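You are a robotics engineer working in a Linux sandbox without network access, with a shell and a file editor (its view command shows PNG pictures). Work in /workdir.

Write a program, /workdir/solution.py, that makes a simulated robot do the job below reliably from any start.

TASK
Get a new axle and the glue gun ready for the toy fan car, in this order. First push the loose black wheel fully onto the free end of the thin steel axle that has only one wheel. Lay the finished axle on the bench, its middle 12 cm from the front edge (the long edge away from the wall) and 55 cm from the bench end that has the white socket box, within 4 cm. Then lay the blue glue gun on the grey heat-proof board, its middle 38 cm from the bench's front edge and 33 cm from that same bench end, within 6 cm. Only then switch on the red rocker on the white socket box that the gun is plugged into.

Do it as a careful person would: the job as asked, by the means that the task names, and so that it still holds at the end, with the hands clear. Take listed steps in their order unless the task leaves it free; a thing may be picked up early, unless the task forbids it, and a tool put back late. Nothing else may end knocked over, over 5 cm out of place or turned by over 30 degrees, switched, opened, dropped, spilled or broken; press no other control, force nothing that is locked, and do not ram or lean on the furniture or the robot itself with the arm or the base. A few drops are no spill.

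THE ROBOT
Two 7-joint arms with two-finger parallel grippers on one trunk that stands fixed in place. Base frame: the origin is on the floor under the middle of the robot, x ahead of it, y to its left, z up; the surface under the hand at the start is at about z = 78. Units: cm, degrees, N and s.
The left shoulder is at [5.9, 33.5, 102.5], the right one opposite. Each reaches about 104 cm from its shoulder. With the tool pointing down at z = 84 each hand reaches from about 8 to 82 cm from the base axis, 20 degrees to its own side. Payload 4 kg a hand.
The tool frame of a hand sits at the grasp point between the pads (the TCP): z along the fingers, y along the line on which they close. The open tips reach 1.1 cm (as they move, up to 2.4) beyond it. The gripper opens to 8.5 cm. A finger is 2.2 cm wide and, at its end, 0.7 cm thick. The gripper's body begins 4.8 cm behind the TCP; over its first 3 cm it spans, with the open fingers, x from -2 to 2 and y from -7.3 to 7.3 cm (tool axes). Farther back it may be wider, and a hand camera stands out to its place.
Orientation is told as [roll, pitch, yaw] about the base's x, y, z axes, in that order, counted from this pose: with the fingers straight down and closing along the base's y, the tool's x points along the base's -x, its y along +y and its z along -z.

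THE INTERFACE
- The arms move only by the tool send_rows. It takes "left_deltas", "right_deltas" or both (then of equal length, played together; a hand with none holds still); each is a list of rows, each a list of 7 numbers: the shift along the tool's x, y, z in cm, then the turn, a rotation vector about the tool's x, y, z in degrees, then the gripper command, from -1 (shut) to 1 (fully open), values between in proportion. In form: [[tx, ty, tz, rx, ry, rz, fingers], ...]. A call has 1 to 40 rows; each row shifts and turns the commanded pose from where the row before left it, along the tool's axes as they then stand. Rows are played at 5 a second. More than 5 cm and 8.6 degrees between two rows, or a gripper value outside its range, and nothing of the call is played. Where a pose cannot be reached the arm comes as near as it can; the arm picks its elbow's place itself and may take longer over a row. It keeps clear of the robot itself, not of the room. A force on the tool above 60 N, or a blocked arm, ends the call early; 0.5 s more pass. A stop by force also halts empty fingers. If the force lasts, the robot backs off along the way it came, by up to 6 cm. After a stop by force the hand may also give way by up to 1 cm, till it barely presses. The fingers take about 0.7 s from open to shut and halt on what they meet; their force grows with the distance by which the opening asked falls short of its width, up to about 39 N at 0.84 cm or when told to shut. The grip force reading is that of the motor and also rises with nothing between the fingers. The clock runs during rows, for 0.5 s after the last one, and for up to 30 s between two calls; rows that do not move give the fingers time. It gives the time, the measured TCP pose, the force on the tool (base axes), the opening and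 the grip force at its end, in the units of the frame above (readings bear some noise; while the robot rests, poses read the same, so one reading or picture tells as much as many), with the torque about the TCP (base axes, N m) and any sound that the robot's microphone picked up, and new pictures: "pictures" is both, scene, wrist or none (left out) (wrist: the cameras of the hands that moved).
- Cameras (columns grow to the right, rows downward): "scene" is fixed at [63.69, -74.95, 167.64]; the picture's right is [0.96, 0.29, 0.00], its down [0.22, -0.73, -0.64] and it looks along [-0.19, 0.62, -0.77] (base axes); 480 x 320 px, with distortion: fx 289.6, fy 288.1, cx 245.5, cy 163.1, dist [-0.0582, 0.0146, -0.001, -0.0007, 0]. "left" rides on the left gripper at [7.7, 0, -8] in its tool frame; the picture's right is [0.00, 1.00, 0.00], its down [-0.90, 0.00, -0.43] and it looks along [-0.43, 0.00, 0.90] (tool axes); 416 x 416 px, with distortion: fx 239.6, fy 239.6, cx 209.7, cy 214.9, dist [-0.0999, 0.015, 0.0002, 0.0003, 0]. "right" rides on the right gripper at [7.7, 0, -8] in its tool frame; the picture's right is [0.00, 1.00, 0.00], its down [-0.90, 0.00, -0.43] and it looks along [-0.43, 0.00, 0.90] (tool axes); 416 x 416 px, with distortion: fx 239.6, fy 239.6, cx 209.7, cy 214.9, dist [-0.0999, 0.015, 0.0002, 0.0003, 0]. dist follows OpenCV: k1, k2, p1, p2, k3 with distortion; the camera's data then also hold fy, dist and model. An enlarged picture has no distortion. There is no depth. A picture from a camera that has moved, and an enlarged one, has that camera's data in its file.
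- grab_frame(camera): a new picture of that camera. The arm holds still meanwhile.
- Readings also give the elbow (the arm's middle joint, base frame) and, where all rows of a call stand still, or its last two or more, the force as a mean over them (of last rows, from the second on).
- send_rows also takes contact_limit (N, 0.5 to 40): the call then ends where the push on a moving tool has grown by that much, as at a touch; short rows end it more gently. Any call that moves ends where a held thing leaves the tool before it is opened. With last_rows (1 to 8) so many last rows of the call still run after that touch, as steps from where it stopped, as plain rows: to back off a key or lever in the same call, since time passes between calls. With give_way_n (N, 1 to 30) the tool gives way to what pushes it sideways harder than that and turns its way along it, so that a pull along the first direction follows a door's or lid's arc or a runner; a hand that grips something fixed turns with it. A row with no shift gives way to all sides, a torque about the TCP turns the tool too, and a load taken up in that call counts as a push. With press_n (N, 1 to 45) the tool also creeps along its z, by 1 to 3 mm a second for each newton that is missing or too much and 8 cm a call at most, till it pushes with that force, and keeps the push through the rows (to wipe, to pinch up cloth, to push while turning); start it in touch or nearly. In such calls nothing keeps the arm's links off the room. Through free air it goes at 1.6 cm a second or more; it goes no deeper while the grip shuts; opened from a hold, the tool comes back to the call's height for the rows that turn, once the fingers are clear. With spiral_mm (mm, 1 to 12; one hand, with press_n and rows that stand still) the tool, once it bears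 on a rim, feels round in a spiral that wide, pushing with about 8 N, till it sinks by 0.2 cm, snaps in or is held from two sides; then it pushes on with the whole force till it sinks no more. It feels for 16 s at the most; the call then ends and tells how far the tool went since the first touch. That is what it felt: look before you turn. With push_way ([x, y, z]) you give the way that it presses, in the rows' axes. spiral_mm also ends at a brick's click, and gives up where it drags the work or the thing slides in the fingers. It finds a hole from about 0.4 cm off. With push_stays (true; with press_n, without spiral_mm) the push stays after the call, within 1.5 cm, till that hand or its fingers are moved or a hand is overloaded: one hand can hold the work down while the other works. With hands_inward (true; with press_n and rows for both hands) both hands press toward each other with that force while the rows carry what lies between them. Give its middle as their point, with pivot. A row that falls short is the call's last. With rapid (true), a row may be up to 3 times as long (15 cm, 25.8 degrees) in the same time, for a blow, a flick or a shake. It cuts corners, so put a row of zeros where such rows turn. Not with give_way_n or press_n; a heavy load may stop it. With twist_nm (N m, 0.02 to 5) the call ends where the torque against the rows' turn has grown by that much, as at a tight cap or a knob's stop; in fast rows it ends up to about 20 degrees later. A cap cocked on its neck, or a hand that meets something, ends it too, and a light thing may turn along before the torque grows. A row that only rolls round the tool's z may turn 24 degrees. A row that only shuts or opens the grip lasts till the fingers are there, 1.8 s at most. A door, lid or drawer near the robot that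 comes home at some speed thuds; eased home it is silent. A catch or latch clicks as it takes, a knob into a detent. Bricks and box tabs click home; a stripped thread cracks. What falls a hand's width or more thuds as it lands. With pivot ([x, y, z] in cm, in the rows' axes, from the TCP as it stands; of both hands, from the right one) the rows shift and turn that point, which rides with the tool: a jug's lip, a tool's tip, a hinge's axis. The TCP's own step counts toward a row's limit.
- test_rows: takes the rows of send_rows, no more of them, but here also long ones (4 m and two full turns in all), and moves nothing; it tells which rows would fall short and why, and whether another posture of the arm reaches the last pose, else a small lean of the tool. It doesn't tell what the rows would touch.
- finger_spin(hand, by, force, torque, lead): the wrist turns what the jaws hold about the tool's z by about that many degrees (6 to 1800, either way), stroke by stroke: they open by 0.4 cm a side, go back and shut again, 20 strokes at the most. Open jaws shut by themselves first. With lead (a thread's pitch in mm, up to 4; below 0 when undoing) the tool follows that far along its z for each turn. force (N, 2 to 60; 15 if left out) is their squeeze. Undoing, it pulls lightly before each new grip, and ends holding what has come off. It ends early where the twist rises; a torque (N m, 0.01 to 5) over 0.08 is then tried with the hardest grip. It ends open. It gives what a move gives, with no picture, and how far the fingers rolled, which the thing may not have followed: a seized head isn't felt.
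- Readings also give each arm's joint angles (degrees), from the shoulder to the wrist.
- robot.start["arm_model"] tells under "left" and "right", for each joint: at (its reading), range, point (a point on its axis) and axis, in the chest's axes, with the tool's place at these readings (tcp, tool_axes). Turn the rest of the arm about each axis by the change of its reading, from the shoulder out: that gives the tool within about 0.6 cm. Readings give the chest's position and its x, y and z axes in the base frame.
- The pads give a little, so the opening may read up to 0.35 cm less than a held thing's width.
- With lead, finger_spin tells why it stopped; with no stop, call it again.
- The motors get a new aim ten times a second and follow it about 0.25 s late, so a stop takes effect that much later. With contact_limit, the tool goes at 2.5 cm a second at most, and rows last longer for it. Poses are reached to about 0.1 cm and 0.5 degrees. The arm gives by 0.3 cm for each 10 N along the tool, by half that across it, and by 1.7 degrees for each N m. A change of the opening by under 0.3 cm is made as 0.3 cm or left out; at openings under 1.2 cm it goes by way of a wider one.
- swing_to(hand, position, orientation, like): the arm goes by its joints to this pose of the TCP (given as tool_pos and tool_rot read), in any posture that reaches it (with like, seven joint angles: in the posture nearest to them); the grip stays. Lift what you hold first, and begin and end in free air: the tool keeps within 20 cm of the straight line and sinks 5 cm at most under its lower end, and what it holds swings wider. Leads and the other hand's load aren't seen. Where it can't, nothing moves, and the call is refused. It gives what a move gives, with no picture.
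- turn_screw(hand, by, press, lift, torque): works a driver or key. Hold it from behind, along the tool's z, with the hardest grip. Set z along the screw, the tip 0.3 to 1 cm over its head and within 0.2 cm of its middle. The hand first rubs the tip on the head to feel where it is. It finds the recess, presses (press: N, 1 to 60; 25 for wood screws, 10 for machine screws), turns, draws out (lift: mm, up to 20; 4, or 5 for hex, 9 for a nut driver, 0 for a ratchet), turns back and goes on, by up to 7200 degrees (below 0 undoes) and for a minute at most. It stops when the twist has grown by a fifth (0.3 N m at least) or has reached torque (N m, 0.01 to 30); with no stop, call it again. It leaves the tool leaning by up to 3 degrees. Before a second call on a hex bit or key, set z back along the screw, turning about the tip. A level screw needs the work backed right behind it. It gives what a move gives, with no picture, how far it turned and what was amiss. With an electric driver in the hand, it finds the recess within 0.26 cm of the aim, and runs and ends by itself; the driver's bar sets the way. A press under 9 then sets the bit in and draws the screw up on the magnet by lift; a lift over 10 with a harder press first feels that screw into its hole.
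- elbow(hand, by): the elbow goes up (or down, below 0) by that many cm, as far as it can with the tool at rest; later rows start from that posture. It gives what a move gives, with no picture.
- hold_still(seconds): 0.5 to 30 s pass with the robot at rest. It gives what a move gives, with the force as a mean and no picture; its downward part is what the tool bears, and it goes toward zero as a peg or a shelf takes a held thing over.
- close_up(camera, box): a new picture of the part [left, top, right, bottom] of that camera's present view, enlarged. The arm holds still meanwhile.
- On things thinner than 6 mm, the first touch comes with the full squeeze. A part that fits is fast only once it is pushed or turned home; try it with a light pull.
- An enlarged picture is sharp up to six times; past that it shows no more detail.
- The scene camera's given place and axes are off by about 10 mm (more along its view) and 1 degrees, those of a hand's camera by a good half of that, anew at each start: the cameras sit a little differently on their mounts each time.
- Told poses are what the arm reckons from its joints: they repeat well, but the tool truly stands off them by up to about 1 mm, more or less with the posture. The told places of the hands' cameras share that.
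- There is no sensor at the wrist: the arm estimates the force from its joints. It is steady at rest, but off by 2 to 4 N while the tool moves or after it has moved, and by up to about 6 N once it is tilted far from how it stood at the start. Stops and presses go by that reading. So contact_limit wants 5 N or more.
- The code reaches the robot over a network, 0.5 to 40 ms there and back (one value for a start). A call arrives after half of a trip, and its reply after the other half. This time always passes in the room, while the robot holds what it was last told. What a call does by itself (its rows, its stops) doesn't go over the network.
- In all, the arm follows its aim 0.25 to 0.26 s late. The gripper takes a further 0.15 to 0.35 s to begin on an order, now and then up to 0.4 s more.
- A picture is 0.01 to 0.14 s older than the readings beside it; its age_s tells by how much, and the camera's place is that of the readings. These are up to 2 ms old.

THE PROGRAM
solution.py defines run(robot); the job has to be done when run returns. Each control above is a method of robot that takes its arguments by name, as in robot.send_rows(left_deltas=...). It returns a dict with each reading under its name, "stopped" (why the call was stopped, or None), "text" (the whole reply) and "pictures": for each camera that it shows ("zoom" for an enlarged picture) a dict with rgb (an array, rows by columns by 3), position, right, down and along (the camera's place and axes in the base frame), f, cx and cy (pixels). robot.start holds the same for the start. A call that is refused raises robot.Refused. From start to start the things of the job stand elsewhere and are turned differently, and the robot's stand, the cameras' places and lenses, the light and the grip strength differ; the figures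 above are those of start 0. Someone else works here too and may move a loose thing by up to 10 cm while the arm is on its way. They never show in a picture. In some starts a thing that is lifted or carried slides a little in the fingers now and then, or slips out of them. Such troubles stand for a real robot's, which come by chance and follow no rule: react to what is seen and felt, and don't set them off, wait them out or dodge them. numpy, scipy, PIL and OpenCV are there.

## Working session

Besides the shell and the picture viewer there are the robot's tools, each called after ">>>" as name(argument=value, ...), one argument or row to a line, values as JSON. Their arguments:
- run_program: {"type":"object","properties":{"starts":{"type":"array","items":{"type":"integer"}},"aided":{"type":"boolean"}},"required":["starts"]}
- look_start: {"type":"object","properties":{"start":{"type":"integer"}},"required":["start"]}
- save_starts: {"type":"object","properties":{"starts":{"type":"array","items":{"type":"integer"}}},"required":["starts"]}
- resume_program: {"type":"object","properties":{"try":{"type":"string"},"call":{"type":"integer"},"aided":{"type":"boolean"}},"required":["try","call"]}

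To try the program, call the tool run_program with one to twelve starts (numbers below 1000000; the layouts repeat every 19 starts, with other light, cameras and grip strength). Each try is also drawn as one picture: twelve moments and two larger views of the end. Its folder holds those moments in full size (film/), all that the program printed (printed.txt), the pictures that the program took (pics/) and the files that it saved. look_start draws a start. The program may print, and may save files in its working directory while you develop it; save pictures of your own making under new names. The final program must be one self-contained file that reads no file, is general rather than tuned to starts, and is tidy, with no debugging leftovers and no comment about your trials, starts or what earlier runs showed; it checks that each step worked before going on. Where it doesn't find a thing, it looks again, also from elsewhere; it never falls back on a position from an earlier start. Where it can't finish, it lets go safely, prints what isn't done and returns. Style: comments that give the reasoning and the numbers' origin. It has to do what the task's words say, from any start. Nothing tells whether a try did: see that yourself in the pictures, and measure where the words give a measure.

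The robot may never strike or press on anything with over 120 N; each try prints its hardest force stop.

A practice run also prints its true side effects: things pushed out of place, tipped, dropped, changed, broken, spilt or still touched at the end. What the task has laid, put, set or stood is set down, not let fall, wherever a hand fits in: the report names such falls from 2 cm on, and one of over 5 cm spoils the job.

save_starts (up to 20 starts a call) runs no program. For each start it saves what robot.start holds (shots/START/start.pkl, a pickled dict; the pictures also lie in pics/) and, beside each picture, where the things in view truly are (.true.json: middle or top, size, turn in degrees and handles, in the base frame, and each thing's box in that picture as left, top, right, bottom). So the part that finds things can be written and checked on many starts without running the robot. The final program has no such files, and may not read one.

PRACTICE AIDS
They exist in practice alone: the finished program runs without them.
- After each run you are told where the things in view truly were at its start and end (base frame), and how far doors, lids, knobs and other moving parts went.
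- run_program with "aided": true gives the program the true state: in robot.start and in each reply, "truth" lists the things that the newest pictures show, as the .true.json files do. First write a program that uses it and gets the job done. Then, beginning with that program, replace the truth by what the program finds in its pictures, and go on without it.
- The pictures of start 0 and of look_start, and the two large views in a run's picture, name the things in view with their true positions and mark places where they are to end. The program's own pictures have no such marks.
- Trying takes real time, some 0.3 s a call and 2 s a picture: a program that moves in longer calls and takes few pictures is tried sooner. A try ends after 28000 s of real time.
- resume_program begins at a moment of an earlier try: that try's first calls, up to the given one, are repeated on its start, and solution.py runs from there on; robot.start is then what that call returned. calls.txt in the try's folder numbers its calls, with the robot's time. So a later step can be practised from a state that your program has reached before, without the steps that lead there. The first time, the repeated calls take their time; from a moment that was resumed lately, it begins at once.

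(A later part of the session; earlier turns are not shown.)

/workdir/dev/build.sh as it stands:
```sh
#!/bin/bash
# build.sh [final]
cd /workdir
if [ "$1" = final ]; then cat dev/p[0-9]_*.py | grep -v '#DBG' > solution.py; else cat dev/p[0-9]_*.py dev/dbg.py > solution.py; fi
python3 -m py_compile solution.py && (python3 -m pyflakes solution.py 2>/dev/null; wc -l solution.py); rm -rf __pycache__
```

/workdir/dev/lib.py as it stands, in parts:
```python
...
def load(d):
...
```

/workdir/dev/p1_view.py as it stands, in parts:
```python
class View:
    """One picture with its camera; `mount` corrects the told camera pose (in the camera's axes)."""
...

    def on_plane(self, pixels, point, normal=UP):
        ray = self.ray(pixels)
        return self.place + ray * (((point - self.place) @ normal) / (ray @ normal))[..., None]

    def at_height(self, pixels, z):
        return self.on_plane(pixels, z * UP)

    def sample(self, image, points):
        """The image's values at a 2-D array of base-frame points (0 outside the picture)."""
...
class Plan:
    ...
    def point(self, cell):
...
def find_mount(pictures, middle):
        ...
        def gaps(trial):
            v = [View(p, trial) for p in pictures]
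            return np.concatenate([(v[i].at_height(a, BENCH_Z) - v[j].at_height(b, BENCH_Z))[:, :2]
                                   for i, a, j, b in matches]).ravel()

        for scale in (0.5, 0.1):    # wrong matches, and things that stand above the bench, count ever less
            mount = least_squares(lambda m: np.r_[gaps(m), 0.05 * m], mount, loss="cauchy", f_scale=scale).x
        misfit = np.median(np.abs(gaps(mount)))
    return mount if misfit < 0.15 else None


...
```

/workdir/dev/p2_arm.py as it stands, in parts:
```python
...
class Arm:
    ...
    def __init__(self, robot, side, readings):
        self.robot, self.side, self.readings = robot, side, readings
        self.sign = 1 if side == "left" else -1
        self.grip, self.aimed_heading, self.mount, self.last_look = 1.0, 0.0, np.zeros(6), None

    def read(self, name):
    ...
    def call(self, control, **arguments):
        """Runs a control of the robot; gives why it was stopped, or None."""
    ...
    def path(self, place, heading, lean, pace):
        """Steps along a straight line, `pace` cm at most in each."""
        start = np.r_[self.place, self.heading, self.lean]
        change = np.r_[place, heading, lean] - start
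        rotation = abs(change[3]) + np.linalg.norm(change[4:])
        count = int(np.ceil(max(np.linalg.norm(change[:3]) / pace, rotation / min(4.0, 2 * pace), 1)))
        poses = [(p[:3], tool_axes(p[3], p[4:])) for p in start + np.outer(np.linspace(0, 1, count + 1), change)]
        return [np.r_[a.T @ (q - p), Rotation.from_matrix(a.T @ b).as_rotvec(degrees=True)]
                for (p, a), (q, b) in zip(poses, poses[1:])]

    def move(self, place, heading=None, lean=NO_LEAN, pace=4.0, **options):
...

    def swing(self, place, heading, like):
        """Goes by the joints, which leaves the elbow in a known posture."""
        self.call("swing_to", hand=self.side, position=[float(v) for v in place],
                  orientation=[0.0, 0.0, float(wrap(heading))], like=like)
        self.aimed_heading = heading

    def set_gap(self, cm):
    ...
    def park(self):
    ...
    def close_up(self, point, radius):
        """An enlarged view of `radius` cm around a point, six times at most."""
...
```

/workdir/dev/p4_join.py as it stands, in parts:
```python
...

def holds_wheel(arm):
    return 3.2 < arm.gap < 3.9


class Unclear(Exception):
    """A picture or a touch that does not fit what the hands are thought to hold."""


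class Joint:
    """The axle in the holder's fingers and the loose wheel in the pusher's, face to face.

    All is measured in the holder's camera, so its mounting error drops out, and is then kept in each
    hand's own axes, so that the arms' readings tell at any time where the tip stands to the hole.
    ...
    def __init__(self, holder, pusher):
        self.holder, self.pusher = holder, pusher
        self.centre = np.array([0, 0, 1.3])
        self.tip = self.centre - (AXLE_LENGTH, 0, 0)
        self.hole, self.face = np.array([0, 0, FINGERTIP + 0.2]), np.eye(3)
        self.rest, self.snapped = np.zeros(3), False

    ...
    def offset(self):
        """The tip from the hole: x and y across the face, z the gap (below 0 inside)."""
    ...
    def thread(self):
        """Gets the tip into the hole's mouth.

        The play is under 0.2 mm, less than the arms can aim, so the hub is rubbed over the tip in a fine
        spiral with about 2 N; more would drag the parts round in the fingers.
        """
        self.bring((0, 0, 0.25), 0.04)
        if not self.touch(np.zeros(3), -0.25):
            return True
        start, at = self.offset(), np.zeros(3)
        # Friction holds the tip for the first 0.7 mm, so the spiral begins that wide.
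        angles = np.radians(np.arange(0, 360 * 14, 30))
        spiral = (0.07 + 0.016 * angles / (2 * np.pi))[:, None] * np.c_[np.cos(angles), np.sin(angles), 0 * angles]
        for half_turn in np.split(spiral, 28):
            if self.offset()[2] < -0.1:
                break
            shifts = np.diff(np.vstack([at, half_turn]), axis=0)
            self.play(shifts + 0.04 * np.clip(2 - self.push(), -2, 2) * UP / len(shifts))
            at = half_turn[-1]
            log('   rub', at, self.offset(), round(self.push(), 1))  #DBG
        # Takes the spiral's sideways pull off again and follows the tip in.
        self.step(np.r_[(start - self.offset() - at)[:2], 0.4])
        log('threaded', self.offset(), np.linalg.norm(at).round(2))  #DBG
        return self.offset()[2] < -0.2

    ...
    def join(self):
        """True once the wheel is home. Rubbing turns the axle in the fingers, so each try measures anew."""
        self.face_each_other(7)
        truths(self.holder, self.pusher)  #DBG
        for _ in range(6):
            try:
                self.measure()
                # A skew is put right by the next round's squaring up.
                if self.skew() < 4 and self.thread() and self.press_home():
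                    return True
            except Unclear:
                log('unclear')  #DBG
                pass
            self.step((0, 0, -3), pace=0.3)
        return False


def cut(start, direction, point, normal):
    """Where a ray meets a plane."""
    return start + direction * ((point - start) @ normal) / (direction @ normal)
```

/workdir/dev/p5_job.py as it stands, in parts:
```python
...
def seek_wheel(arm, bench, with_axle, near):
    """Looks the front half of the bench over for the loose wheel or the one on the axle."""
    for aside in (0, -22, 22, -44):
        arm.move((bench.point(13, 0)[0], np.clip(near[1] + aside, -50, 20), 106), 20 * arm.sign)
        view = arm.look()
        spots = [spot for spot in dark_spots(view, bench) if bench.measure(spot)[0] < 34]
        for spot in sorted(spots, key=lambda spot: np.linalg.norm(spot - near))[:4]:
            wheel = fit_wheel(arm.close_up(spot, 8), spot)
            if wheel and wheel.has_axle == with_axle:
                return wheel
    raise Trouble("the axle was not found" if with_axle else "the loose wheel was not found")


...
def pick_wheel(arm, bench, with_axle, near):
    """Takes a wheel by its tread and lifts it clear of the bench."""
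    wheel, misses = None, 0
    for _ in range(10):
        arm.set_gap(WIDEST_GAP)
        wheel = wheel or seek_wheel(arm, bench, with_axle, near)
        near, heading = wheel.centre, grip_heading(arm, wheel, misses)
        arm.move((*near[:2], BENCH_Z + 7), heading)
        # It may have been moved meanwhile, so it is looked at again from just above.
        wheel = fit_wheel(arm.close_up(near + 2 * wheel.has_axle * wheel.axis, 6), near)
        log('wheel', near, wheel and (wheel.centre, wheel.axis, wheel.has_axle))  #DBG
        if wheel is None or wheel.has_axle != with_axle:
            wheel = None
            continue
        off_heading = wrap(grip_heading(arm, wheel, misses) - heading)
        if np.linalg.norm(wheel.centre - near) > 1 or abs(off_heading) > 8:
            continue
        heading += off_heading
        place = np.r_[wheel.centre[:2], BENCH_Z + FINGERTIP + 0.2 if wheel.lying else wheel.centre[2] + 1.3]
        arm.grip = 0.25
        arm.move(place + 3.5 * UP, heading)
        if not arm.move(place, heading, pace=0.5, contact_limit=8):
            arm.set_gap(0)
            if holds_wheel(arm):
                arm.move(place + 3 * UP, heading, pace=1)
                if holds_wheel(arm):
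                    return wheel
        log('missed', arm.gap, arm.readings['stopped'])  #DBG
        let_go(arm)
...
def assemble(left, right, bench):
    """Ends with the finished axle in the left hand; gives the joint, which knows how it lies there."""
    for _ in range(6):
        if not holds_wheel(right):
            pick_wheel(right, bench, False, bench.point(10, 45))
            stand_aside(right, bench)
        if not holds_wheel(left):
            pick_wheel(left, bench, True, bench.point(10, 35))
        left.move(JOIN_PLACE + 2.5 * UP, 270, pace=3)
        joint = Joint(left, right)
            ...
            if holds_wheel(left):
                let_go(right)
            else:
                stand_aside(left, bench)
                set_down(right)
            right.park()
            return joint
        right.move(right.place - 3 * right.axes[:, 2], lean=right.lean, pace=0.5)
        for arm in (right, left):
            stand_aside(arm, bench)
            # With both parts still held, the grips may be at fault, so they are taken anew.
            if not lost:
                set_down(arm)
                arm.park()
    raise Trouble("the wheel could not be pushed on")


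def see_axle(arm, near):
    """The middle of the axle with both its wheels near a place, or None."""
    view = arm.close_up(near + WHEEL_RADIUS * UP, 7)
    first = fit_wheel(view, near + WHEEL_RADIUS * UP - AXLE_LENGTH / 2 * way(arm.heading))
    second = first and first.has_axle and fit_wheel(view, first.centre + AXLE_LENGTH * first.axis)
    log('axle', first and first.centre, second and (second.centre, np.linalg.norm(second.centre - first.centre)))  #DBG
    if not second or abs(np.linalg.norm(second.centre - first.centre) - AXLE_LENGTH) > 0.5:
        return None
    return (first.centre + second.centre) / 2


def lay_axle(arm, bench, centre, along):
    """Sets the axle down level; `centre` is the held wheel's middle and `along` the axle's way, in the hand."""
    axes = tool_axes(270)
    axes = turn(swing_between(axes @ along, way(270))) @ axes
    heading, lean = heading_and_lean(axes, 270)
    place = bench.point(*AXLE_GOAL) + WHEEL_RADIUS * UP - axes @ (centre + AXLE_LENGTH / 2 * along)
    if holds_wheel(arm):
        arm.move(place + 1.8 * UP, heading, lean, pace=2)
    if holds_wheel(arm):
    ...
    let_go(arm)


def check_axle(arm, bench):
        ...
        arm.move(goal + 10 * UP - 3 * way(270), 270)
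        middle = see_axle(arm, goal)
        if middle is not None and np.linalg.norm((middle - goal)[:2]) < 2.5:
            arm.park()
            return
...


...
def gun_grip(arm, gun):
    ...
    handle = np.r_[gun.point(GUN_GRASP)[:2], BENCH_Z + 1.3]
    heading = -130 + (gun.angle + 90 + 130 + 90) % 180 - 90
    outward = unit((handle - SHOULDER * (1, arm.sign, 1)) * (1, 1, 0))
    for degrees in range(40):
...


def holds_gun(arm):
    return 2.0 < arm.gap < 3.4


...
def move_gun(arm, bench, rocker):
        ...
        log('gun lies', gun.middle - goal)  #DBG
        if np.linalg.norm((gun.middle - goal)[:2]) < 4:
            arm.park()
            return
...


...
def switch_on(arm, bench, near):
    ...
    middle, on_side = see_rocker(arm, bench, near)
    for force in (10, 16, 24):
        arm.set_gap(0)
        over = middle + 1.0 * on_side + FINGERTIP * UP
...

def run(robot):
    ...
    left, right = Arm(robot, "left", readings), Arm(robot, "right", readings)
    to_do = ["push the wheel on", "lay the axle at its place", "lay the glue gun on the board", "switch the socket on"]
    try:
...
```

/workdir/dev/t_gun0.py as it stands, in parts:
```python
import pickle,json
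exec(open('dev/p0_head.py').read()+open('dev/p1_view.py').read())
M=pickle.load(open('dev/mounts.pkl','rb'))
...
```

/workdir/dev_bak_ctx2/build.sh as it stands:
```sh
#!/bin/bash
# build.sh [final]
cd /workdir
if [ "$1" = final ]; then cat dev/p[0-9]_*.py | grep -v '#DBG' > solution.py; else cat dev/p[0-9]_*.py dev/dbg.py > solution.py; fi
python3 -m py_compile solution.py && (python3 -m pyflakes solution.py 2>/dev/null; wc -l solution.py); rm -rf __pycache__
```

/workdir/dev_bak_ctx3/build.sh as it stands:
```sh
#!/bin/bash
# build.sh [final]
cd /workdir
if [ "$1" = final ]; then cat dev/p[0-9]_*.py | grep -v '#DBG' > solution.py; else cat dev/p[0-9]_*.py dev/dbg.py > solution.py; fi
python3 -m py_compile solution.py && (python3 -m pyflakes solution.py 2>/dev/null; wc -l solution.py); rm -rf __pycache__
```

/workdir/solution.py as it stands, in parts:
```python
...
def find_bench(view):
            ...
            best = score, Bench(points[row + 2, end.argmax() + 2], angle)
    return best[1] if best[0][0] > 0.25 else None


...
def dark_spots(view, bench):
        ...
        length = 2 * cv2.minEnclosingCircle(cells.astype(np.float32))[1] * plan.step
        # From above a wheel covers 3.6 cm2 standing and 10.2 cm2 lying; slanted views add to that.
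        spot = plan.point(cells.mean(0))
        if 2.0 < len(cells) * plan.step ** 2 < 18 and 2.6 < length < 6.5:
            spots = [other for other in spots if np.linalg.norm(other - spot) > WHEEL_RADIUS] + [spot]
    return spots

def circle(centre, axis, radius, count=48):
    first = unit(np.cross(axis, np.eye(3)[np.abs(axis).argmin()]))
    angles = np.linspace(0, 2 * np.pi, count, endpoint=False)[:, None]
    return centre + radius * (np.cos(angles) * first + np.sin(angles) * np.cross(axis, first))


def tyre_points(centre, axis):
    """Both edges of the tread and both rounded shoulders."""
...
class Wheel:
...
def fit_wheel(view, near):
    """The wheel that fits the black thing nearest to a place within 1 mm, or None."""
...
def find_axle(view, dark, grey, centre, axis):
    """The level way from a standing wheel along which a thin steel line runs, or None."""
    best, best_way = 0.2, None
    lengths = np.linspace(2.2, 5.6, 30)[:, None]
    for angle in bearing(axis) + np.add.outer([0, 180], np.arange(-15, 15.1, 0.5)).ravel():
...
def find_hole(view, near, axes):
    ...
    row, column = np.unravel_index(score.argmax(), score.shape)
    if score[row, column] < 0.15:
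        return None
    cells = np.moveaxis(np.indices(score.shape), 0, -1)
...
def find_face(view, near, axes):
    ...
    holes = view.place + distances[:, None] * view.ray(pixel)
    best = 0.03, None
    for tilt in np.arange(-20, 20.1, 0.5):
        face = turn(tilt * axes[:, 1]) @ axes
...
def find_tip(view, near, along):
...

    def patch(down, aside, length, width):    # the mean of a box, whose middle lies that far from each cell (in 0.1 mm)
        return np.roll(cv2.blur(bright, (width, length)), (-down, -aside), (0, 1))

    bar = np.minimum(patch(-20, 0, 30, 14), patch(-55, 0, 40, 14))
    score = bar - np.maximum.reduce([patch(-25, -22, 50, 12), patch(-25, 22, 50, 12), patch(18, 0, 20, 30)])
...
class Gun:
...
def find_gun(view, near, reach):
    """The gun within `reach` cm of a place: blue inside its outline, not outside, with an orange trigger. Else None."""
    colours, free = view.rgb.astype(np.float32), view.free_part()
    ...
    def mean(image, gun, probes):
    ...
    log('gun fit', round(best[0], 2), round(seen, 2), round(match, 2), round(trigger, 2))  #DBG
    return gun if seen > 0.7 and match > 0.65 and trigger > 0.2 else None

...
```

```bash
cd /workdir && cat > dev/p0_head.py <<'EOF'
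"""Pushes the loose wheel onto its axle, lays the axle and the glue gun at their places, and switches the socket on.

Everything is found with the two hand cameras, which are first calibrated on the bench's wood grain. The left
hand holds the axle by its wheel, and the right hand pushes the loose wheel on in the air, low over the bench.
Units are cm, degrees and N. Places are in the base frame unless they are called a hand's own.
"""
from itertools import combinations

import cv2
import numpy as np
from scipy import ndimage
from scipy.optimize import least_squares, minimize
from scipy.spatial.transform import Rotation

UP = np.array([0.0, 0.0, 1.0])
NO_LEAN = np.zeros(3)
STILL = np.zeros(6)

# From the task: (distance from the bench's front edge, distance from its end with the socket box).
AXLE_GOAL = 12, 55
GUN_GOAL = 38, 33

# From the robot's description and its arm model. Sided figures are the left arm's.
BENCH_Z = 78.0
FINGERS_DOWN = np.diag([-1.0, 1.0, -1.0])
WIDEST_GAP = 8.5
FINGERTIP = 2.25                                    # how far nearly shut tips reach beyond the TCP
SHOULDER = np.array([5.9, 33.5, 102.5])
WRIST_TO_TCP = 31.0
WRIST_REACH = 72.3                                  # upper arm and forearm, less about 1 cm for a bent elbow
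READY_JOINTS = [-20, 15, -45, 92, 12, 84, 120]      # elbow up, every joint far from its ends
PARK = np.array([34.0, 32.0, 108.0])                # before the shoulder, above all that stands on the bench

# Sizes of the things, as measured in close pictures.
WHEEL_RADIUS = 1.8
WHEEL_WIDTH = 1.0
RIM_RADIUS = 1.19                                   # of the recess in a wheel's inner face
AXLE_LENGTH = 6.4                                   # from the fixed wheel's middle to the free tip
ROCKER_Z = BENCH_Z + 3.6
GUN_Z = BENCH_Z + 1.6                               # the height at which the lying gun shows its outline
# In the gun's own plane (see Gun): the blue body; the trigger; the handle below it; stick, nozzle, stand and corners.
GUN_OUTLINE = np.array([(4.7, -6.8), (4.9, -6.1), (4.4, -4.9), (2.9, -4.0), (0.2, -3.9), (-1.3, -2.9), (-2.4, -0.8),
                        (-2.7, 2.1), (-2.3, 4.9), (-3.4, 5.9), (-4.4, 5.8), (-5.5, 4.0), (-4.8, -2.3), (-6.6, -4.1),
                        (-7.0, -6.2), (-6.7, -7.3), (-5.3, -7.6), (-5.1, -5.9), (-3.5, -5.8), (-3.0, -7.6),
                        (2.5, -7.6)])
GUN_TRIGGER = np.array([-1.0, -1.2])
GUN_GRASP = np.array([-4.0, 2.0])
GUN_EXTREMES = np.array([(-13.0, -5.8), (7.0, -5.9), (5.8, -1.6), (-5.5, 7.5), (-6.8, -7.0)])

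# Bench places to look from; each view spans about 60 cm, so together they cover the right arm's reach.
GUN_VIEWS = (45, 62), (30, 45), (45, 80), (25, 75), (40, 45)

# The parts meet between the arms, so low that one that slips does not fall far. The axle points right and
# 22 degrees up, which keeps the pushing hand's wrist off the bench.
JOIN_PLACE = np.array([37.0, 2.0, 81.5])
JOIN_WAY = np.array([0.0, -np.cos(np.radians(22)), np.sin(np.radians(22))])
# Where the tip feels for the wheel's face: off to the side, so that it does not hide the hole.
BESIDE_HOLE = np.array([0.0, -0.55, 0.0])


# ---------------------------------------------------------------- geometry

def unit(v):
    return v / np.linalg.norm(v, axis=-1, keepdims=True)


def turn(degrees):
    """The rotation matrix of a rotation vector."""
    return Rotation.from_rotvec(degrees, degrees=True).as_matrix()


def wrap(degrees):
    return (degrees + 180) % 360 - 180


def bearing(v):
    return np.degrees(np.arctan2(v[1], v[0]))


def way(degrees):
    """The level unit vector of a bearing."""
    return turn(degrees * UP)[:, 0]


def swing_between(first, second):
    """The rotation vector of the shortest turn from one unit vector to another."""
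    hinge = np.cross(first, second)
    size = np.linalg.norm(hinge)
    return hinge / max(size, 1e-9) * np.degrees(np.arctan2(size, first @ second))


def cut(start, direction, point, normal):
    """Where a ray meets a plane."""
    return start + direction * ((point - start) @ normal) / (direction @ normal)


def circle(centre, axis, radius, count=48):
    first = unit(np.cross(axis, np.eye(3)[np.abs(axis).argmin()]))
    angles = np.linspace(0, 2 * np.pi, count, endpoint=False)[:, None]
    return centre + radius * (np.cos(angles) * first + np.sin(angles) * np.cross(axis, first))


def vertex(three):
    """Where the parabola through three neighbouring values peaks, counted from the middle one."""
    a, b, c = three
    return 0.5 * (a - c) / min(a - 2 * b + c, -1e-9)
EOF
python3 - <<'EOF'
def edit(p, *pairs):
    s=open(p).read()
    for a,b in pairs:
        assert s.count(a)==1, (p,a,s.count(a))
        s=s.replace(a,b)
    open(p,'w').write(s)
s=open('dev/p1_view.py').read().strip('\n')
open('dev/p1_view.py','w').write('\n\n# ---------------------------------------------------------------- cameras\n\n'+s+'\n')
s=open('dev/p2_arm.py').read().strip('\n')
open('dev/p2_arm.py','w').write('\n\n# ---------------------------------------------------------------- arms\n\n'+s+'\n')
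edit('dev/p1_view.py',
('''    def on_plane(self, pixels, point, normal=UP):
        ray = self.ray(pixels)
        return self.place + ray * (((point - self.place) @ normal) / (ray @ normal))[..., None]

    def at_height(self, pixels, z):
        return self.on_plane(pixels, z * UP)
''','''    def at_height(self, pixels, z):
        ray = self.ray(pixels)
        return self.place + ray * (z - self.place[2]) / ray[..., 2:]
'''),
('''    return mount if misfit < 0.15 else None
''','''    return mount if misfit < 0.15 else None    # a right mount leaves less than one 1 mm cell
'''))
edit('dev/p2_arm.py',
('''        self.sign = 1 if side == "left" else -1
''','''        self.sign, self.other = (1 if side == "left" else -1), None
'''),
('''        """Steps along a straight line, `pace` cm at most in each."""''',
 '''        """Steps along a straight line, of `pace` cm and 4 degrees (half a row's limit) at most."""'''),
('''    def swing(self, place, heading, like):
        """Goes by the joints, which leaves the elbow in a known posture."""
        self.call("swing_to", hand=self.side, position=[float(v) for v in place],
                  orientation=[0.0, 0.0, float(wrap(heading))], like=like)
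        self.aimed_heading = heading
''','''    def travel(self, place, heading, lean=NO_LEAN, pace=4.0):
        """A move for which the other hand first makes room: two open hands with their cameras need 28 cm."""
        other = self.other
        short = 28 - self.sign * (place[1] - other.place[1])
        if short > 1:
            # It also rises a little, since its load may pass over other things.
            other.move(other.place + (0, other.sign * short, 3), lean=other.lean, pace=3)
        self.move(place, heading, lean, pace)

    def get_ready(self):
        """Parks by the joints where it can, which leaves the elbow in a known posture."""
        try:
            self.call("swing_to", hand=self.side, position=(PARK * (1, self.sign, 1)).tolist(),
                      orientation=[0.0, 0.0, 30.0 * self.sign], like=READY_JOINTS)
        except self.robot.Refused:
            self.park()
'''))
edit('dev/p3_find.py',
('''def circle(centre, axis, radius, count=48):
    first = unit(np.cross(axis, np.eye(3)[np.abs(axis).argmin()]))
    angles = np.linspace(0, 2 * np.pi, count, endpoint=False)[:, None]
    return centre + radius * (np.cos(angles) * first + np.sin(angles) * np.cross(axis, first))


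''',''),
('''    return best[1] if best[0][0] > 0.25 else None
''','''    return best[1] if best[0][0] > 0.25 else None    # each edge must reach about half the cap
'''),
('''        # From above a wheel covers 3.6 cm2 standing and 10.2 cm2 lying; slanted views add to that.
        spot = plan.point(cells.mean(0))
''','''        spot = plan.point(cells.mean(0))
        # From above a wheel covers 3.6 cm2 standing and 10.2 cm2 lying; slanted views add to that.
'''),
('''    best, best_way = 0.2, None
''','''    best, best_way = 0.2, None    # wood grain makes fainter ridges than this
'''),
('''    best = 0.03, None
''','''    best = 0.03, None    # the rim is a step of 0.15 to 0.2 in this shade; grain and noise average out
'''),
('''    if score[row, column] < 0.15:
''','''    if score[row, column] < 0.15:    # at least 15 % darker than the hub
'''),
('''    def patch(down, aside, length, width):    # the mean of a box, whose middle lies that far from each cell (in 0.1 mm)
''','''    def patch(down, aside, length, width):    # the mean of a box that far from each cell, in 0.1 mm
'''),
('''    bar = np.minimum(''','''    # The tip is where a bright bar 2 mm wide comes from above and has black on both sides and below.
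    bar = np.minimum('''),
('''    """The gun within `reach` cm of a place: blue inside its outline, not outside, with an orange trigger. Else None."""''',
 '''    """The gun within `reach` cm of a place, or None: blue inside its outline, not outside, and an orange trigger."""'''),
('''    return gun if seen > 0.7''','''    # The label and the seams are not blue, so even a true match stays below 1.
    return gun if seen > 0.7'''))
edit('dev/p4_join.py',
('''

def cut(start, direction, point, normal):
    """Where a ray meets a plane."""
    return start + direction * ((point - start) @ normal) / (direction @ normal)
''',''),
('''def holds_wheel(arm):
    return 3.2 < arm.gap < 3.9


class Unclear(Exception):
    """A picture or a touch that does not fit what the hands are thought to hold."""
''','''class Unclear(Exception):
    """A picture or a touch that does not fit what the hands are thought to hold."""


def holds_wheel(arm):
    """The wheel is 3.6 cm across, and the pads may read up to 0.35 cm less."""
    return 3.2 < arm.gap < 3.9
'''),
('''        self.centre = np.array([0, 0, 1.3])
''','''        # First guesses, from how the parts were gripped.
        self.centre = np.array([0, 0, 1.3])
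'''),
('''        # Friction holds the tip for the first 0.7 mm, so the spiral begins that wide.
        angles = np.radians(np.arange(0, 360 * 14, 30))
        spiral = (0.07 + 0.016 * angles / (2 * np.pi))[:, None] * np.c_[np.cos(angles), np.sin(angles), 0 * angles]
''','''        # Friction holds the tip for the first 0.7 mm, so the spiral begins that wide. It grows by the play
        # with each turn till it is 1 mm wider, well over the aim's error, and then winds back in.
        turns = np.arange(0, 14, 1 / 12)
        spiral = np.array([(0.07 + 0.016 * min(t, 14 - t)) * way(360 * t) for t in turns])
'''),
('''            shifts = np.diff(np.vstack([at, half_turn]), axis=0)
''','''            shifts = np.diff(np.vstack([at, half_turn]), axis=0)
            # Half of what the push is off by is made good in each half turn.
'''),
('''                log('unclear')  #DBG
                pass
''','''                log('unclear')  #DBG
                pass    # backs off and looks again
'''))
edit('dev/p5_job.py',
('''        arm.move((bench.point(13, 0)[0], np.clip(near[1] + aside, -50, 20), 106), 20 * arm.sign)
''','''        # A view spans 60 cm, so the hand need not go far over to the other side.
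        y = arm.sign * np.clip(arm.sign * (near[1] + aside), -12, 45)
        arm.travel((bench.point(13, 0)[0], y, 106), 20 * arm.sign)
'''),
("    for aside in (0, -22, 22, -44):","    for aside in (0, -22, 22, -44, 8):"),
('''    for _ in range(10):
        arm.set_gap(WIDEST_GAP)
''','''    for attempt in range(10):
        arm.set_gap(WIDEST_GAP)
'''),
('''        arm.move((*near[:2], BENCH_Z + 7), heading)
        # It may have been moved meanwhile, so it is looked at again from just above.
        wheel = fit_wheel(arm.close_up(near + 2 * wheel.has_axle * wheel.axis, 6), near)
        log('wheel', near, wheel and (wheel.centre, wheel.axis, wheel.has_axle))  #DBG
        if wheel is None or wheel.has_axle != with_axle:
            wheel = None
            continue
''','''        arm.travel((*near[:2], BENCH_Z + 7), heading)
        # It may have been moved meanwhile, so it is looked at again from just above. If it keeps
        # showing from higher up but not from here, the hand's shadow hides it, and that sighting serves.
        again = fit_wheel(arm.close_up(near + 2 * wheel.has_axle * wheel.axis, 6), near)
        log('wheel', near, again and (again.centre, again.axis, again.has_axle))  #DBG
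        if again and again.has_axle == with_axle:
            wheel = again
        elif attempt < 2:
            wheel = None
            continue
'''),
('''        place = np.r_[wheel.centre[:2], BENCH_Z + FINGERTIP + 0.2 if wheel.lying else wheel.centre[2] + 1.3]
        arm.grip = 0.25
''','''        # The tips end 2 mm over the bench for a lying wheel, and 1 cm below the middle of a standing one.
        place = np.r_[wheel.centre[:2], BENCH_Z + FINGERTIP + 0.2 if wheel.lying else wheel.centre[2] + 1.3]
        arm.grip = 0.25    # 5.3 cm: room on both sides, and little way left to shut
'''),
('''    """Ends with the finished axle in the left hand; gives the joint, which knows how it lies there."""''',
 '''    """Pushes the wheel on; gives the joint, which knows how the finished axle lies in the left hand."""'''),
('''        arm.move(place + 1.8 * UP, heading, lean, pace=2)''','''        arm.travel(place + 1.8 * UP, heading, lean, pace=2)'''),
('''        arm.set_gap(WIDEST_GAP)
        arm.move(goal + 10 * UP - 3 * way(270), 270)
        middle = see_axle(arm, goal)
''','''        middle = see_axle(arm, goal)
        # 2.5 of the 4 cm allowed, which leaves room for the error of the bench's edges.
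'''),
('''        if np.linalg.norm((gun.middle - goal)[:2]) < 4:
''','''        if np.linalg.norm((gun.middle - goal)[:2]) < 4:    # of the 6 cm allowed
'''),
('''def holds_gun(arm):
''','''def holds_gun(arm):
    """The handle is about 2.7 cm wide."""
'''),
('''    heading = -130 + (gun.angle + 90 + 130 + 90) % 180 - 90
''','''    # Of the two headings that close across the handle, the one nearer -130, the middle of the wrist's easy range.
    heading = -130 + (gun.angle + 90 + 130 + 90) % 180 - 90
'''),
('''    for force in (10, 16, 24):
''','''    for force in (10, 16, 24):    # gently first; harder only if it has not gone over
'''),
('''    to_do = [''','''    left.other, right.other = right, left
    to_do = ['''),
('''        for arm in (right, left):
            arm.swing(PARK * (1, arm.sign, 1), 30 * arm.sign, READY_JOINTS)
''','''        right.get_ready()
        left.get_ready()
'''))
s=open('dev/p5_job.py').read()
old=s[s.index('def see_axle'):s.index('def lay_axle')]
s=s.replace(old,'''def see_axle(arm, near):
    """The middle of the axle with both its wheels near a place, or None. Looks along it, then across it."""
    arm.set_gap(WIDEST_GAP)
    for heading in (270, 190):
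        arm.travel(near + 10 * UP - 3 * way(heading), heading)
        view = arm.close_up(near + WHEEL_RADIUS * UP, 7)
        first = fit_wheel(view, near + WHEEL_RADIUS * UP)
        second = first and first.has_axle and fit_wheel(view, first.centre + AXLE_LENGTH * first.axis)
        log('axle', first and first.centre, second and (second.centre, np.linalg.norm(second.centre - first.centre)))  #DBG
        if second and abs(np.linalg.norm(second.centre - first.centre) - AXLE_LENGTH) < 0.5:
            return (first.centre + second.centre) / 2
    return None


''')
open('dev/p5_job.py','w').write(s)
EOF
dev/build.sh final; awk 'length>120' solution.py; cat > dev/t_see.py <<'EOF'
exec(open('dev/lib.py').read())
def log(*a): pass
o=[]
for r in sys.argv[1:]:
    L=pickle.load(open(r+'/data.pkl','rb')); s=int(r.split('start')[1]); near=np.array([33,-15,79.8])+offset(s)
    lines=open(r+'/log.txt').read().split('\n')
    for i,l in enumerate(lines):
        if l.split()[1:2]!=['axle']: continue
        k=i-1
        while ' pic ' not in lines[k]: k-=1
        n=int(lines[k].split()[2]); v=View(L[n],L[n]['mount'])
        first=fit_wheel(v,near); second=first and first.has_axle and fit_wheel(v,first.centre+AXLE_LENGTH*first.axis)
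        o.append(f"{np.linalg.norm(second.centre-first.centre):.2f}" if second else 'FAIL'+r)
print(*o)
EOF
python3 dev/t_see.py runs/019* runs/021* runs/023*
```

```text
1248 solution.py
6.38 6.38 6.40 6.40 6.47 6.38 6.35 6.36 6.30 6.30 6.37 6.37 6.38 6.38 6.34 6.39 6.38 6.34 6.32 6.36 6.33 6.34 6.36 6.34 6.37 6.36 6.38 6.37 6.33 6.32 6.34 6.35 6.36 6.37 6.38 6.37 6.38 6.39 6.36 6.36 6.35 6.35 6.37 6.36 6.37 6.37 6.37 6.38 6.33 6.35
```

```bash
cd /workdir && cp solution.py solution_final_candidate1.py.txt && dev/build.sh
```

```text
1305 solution.py
```

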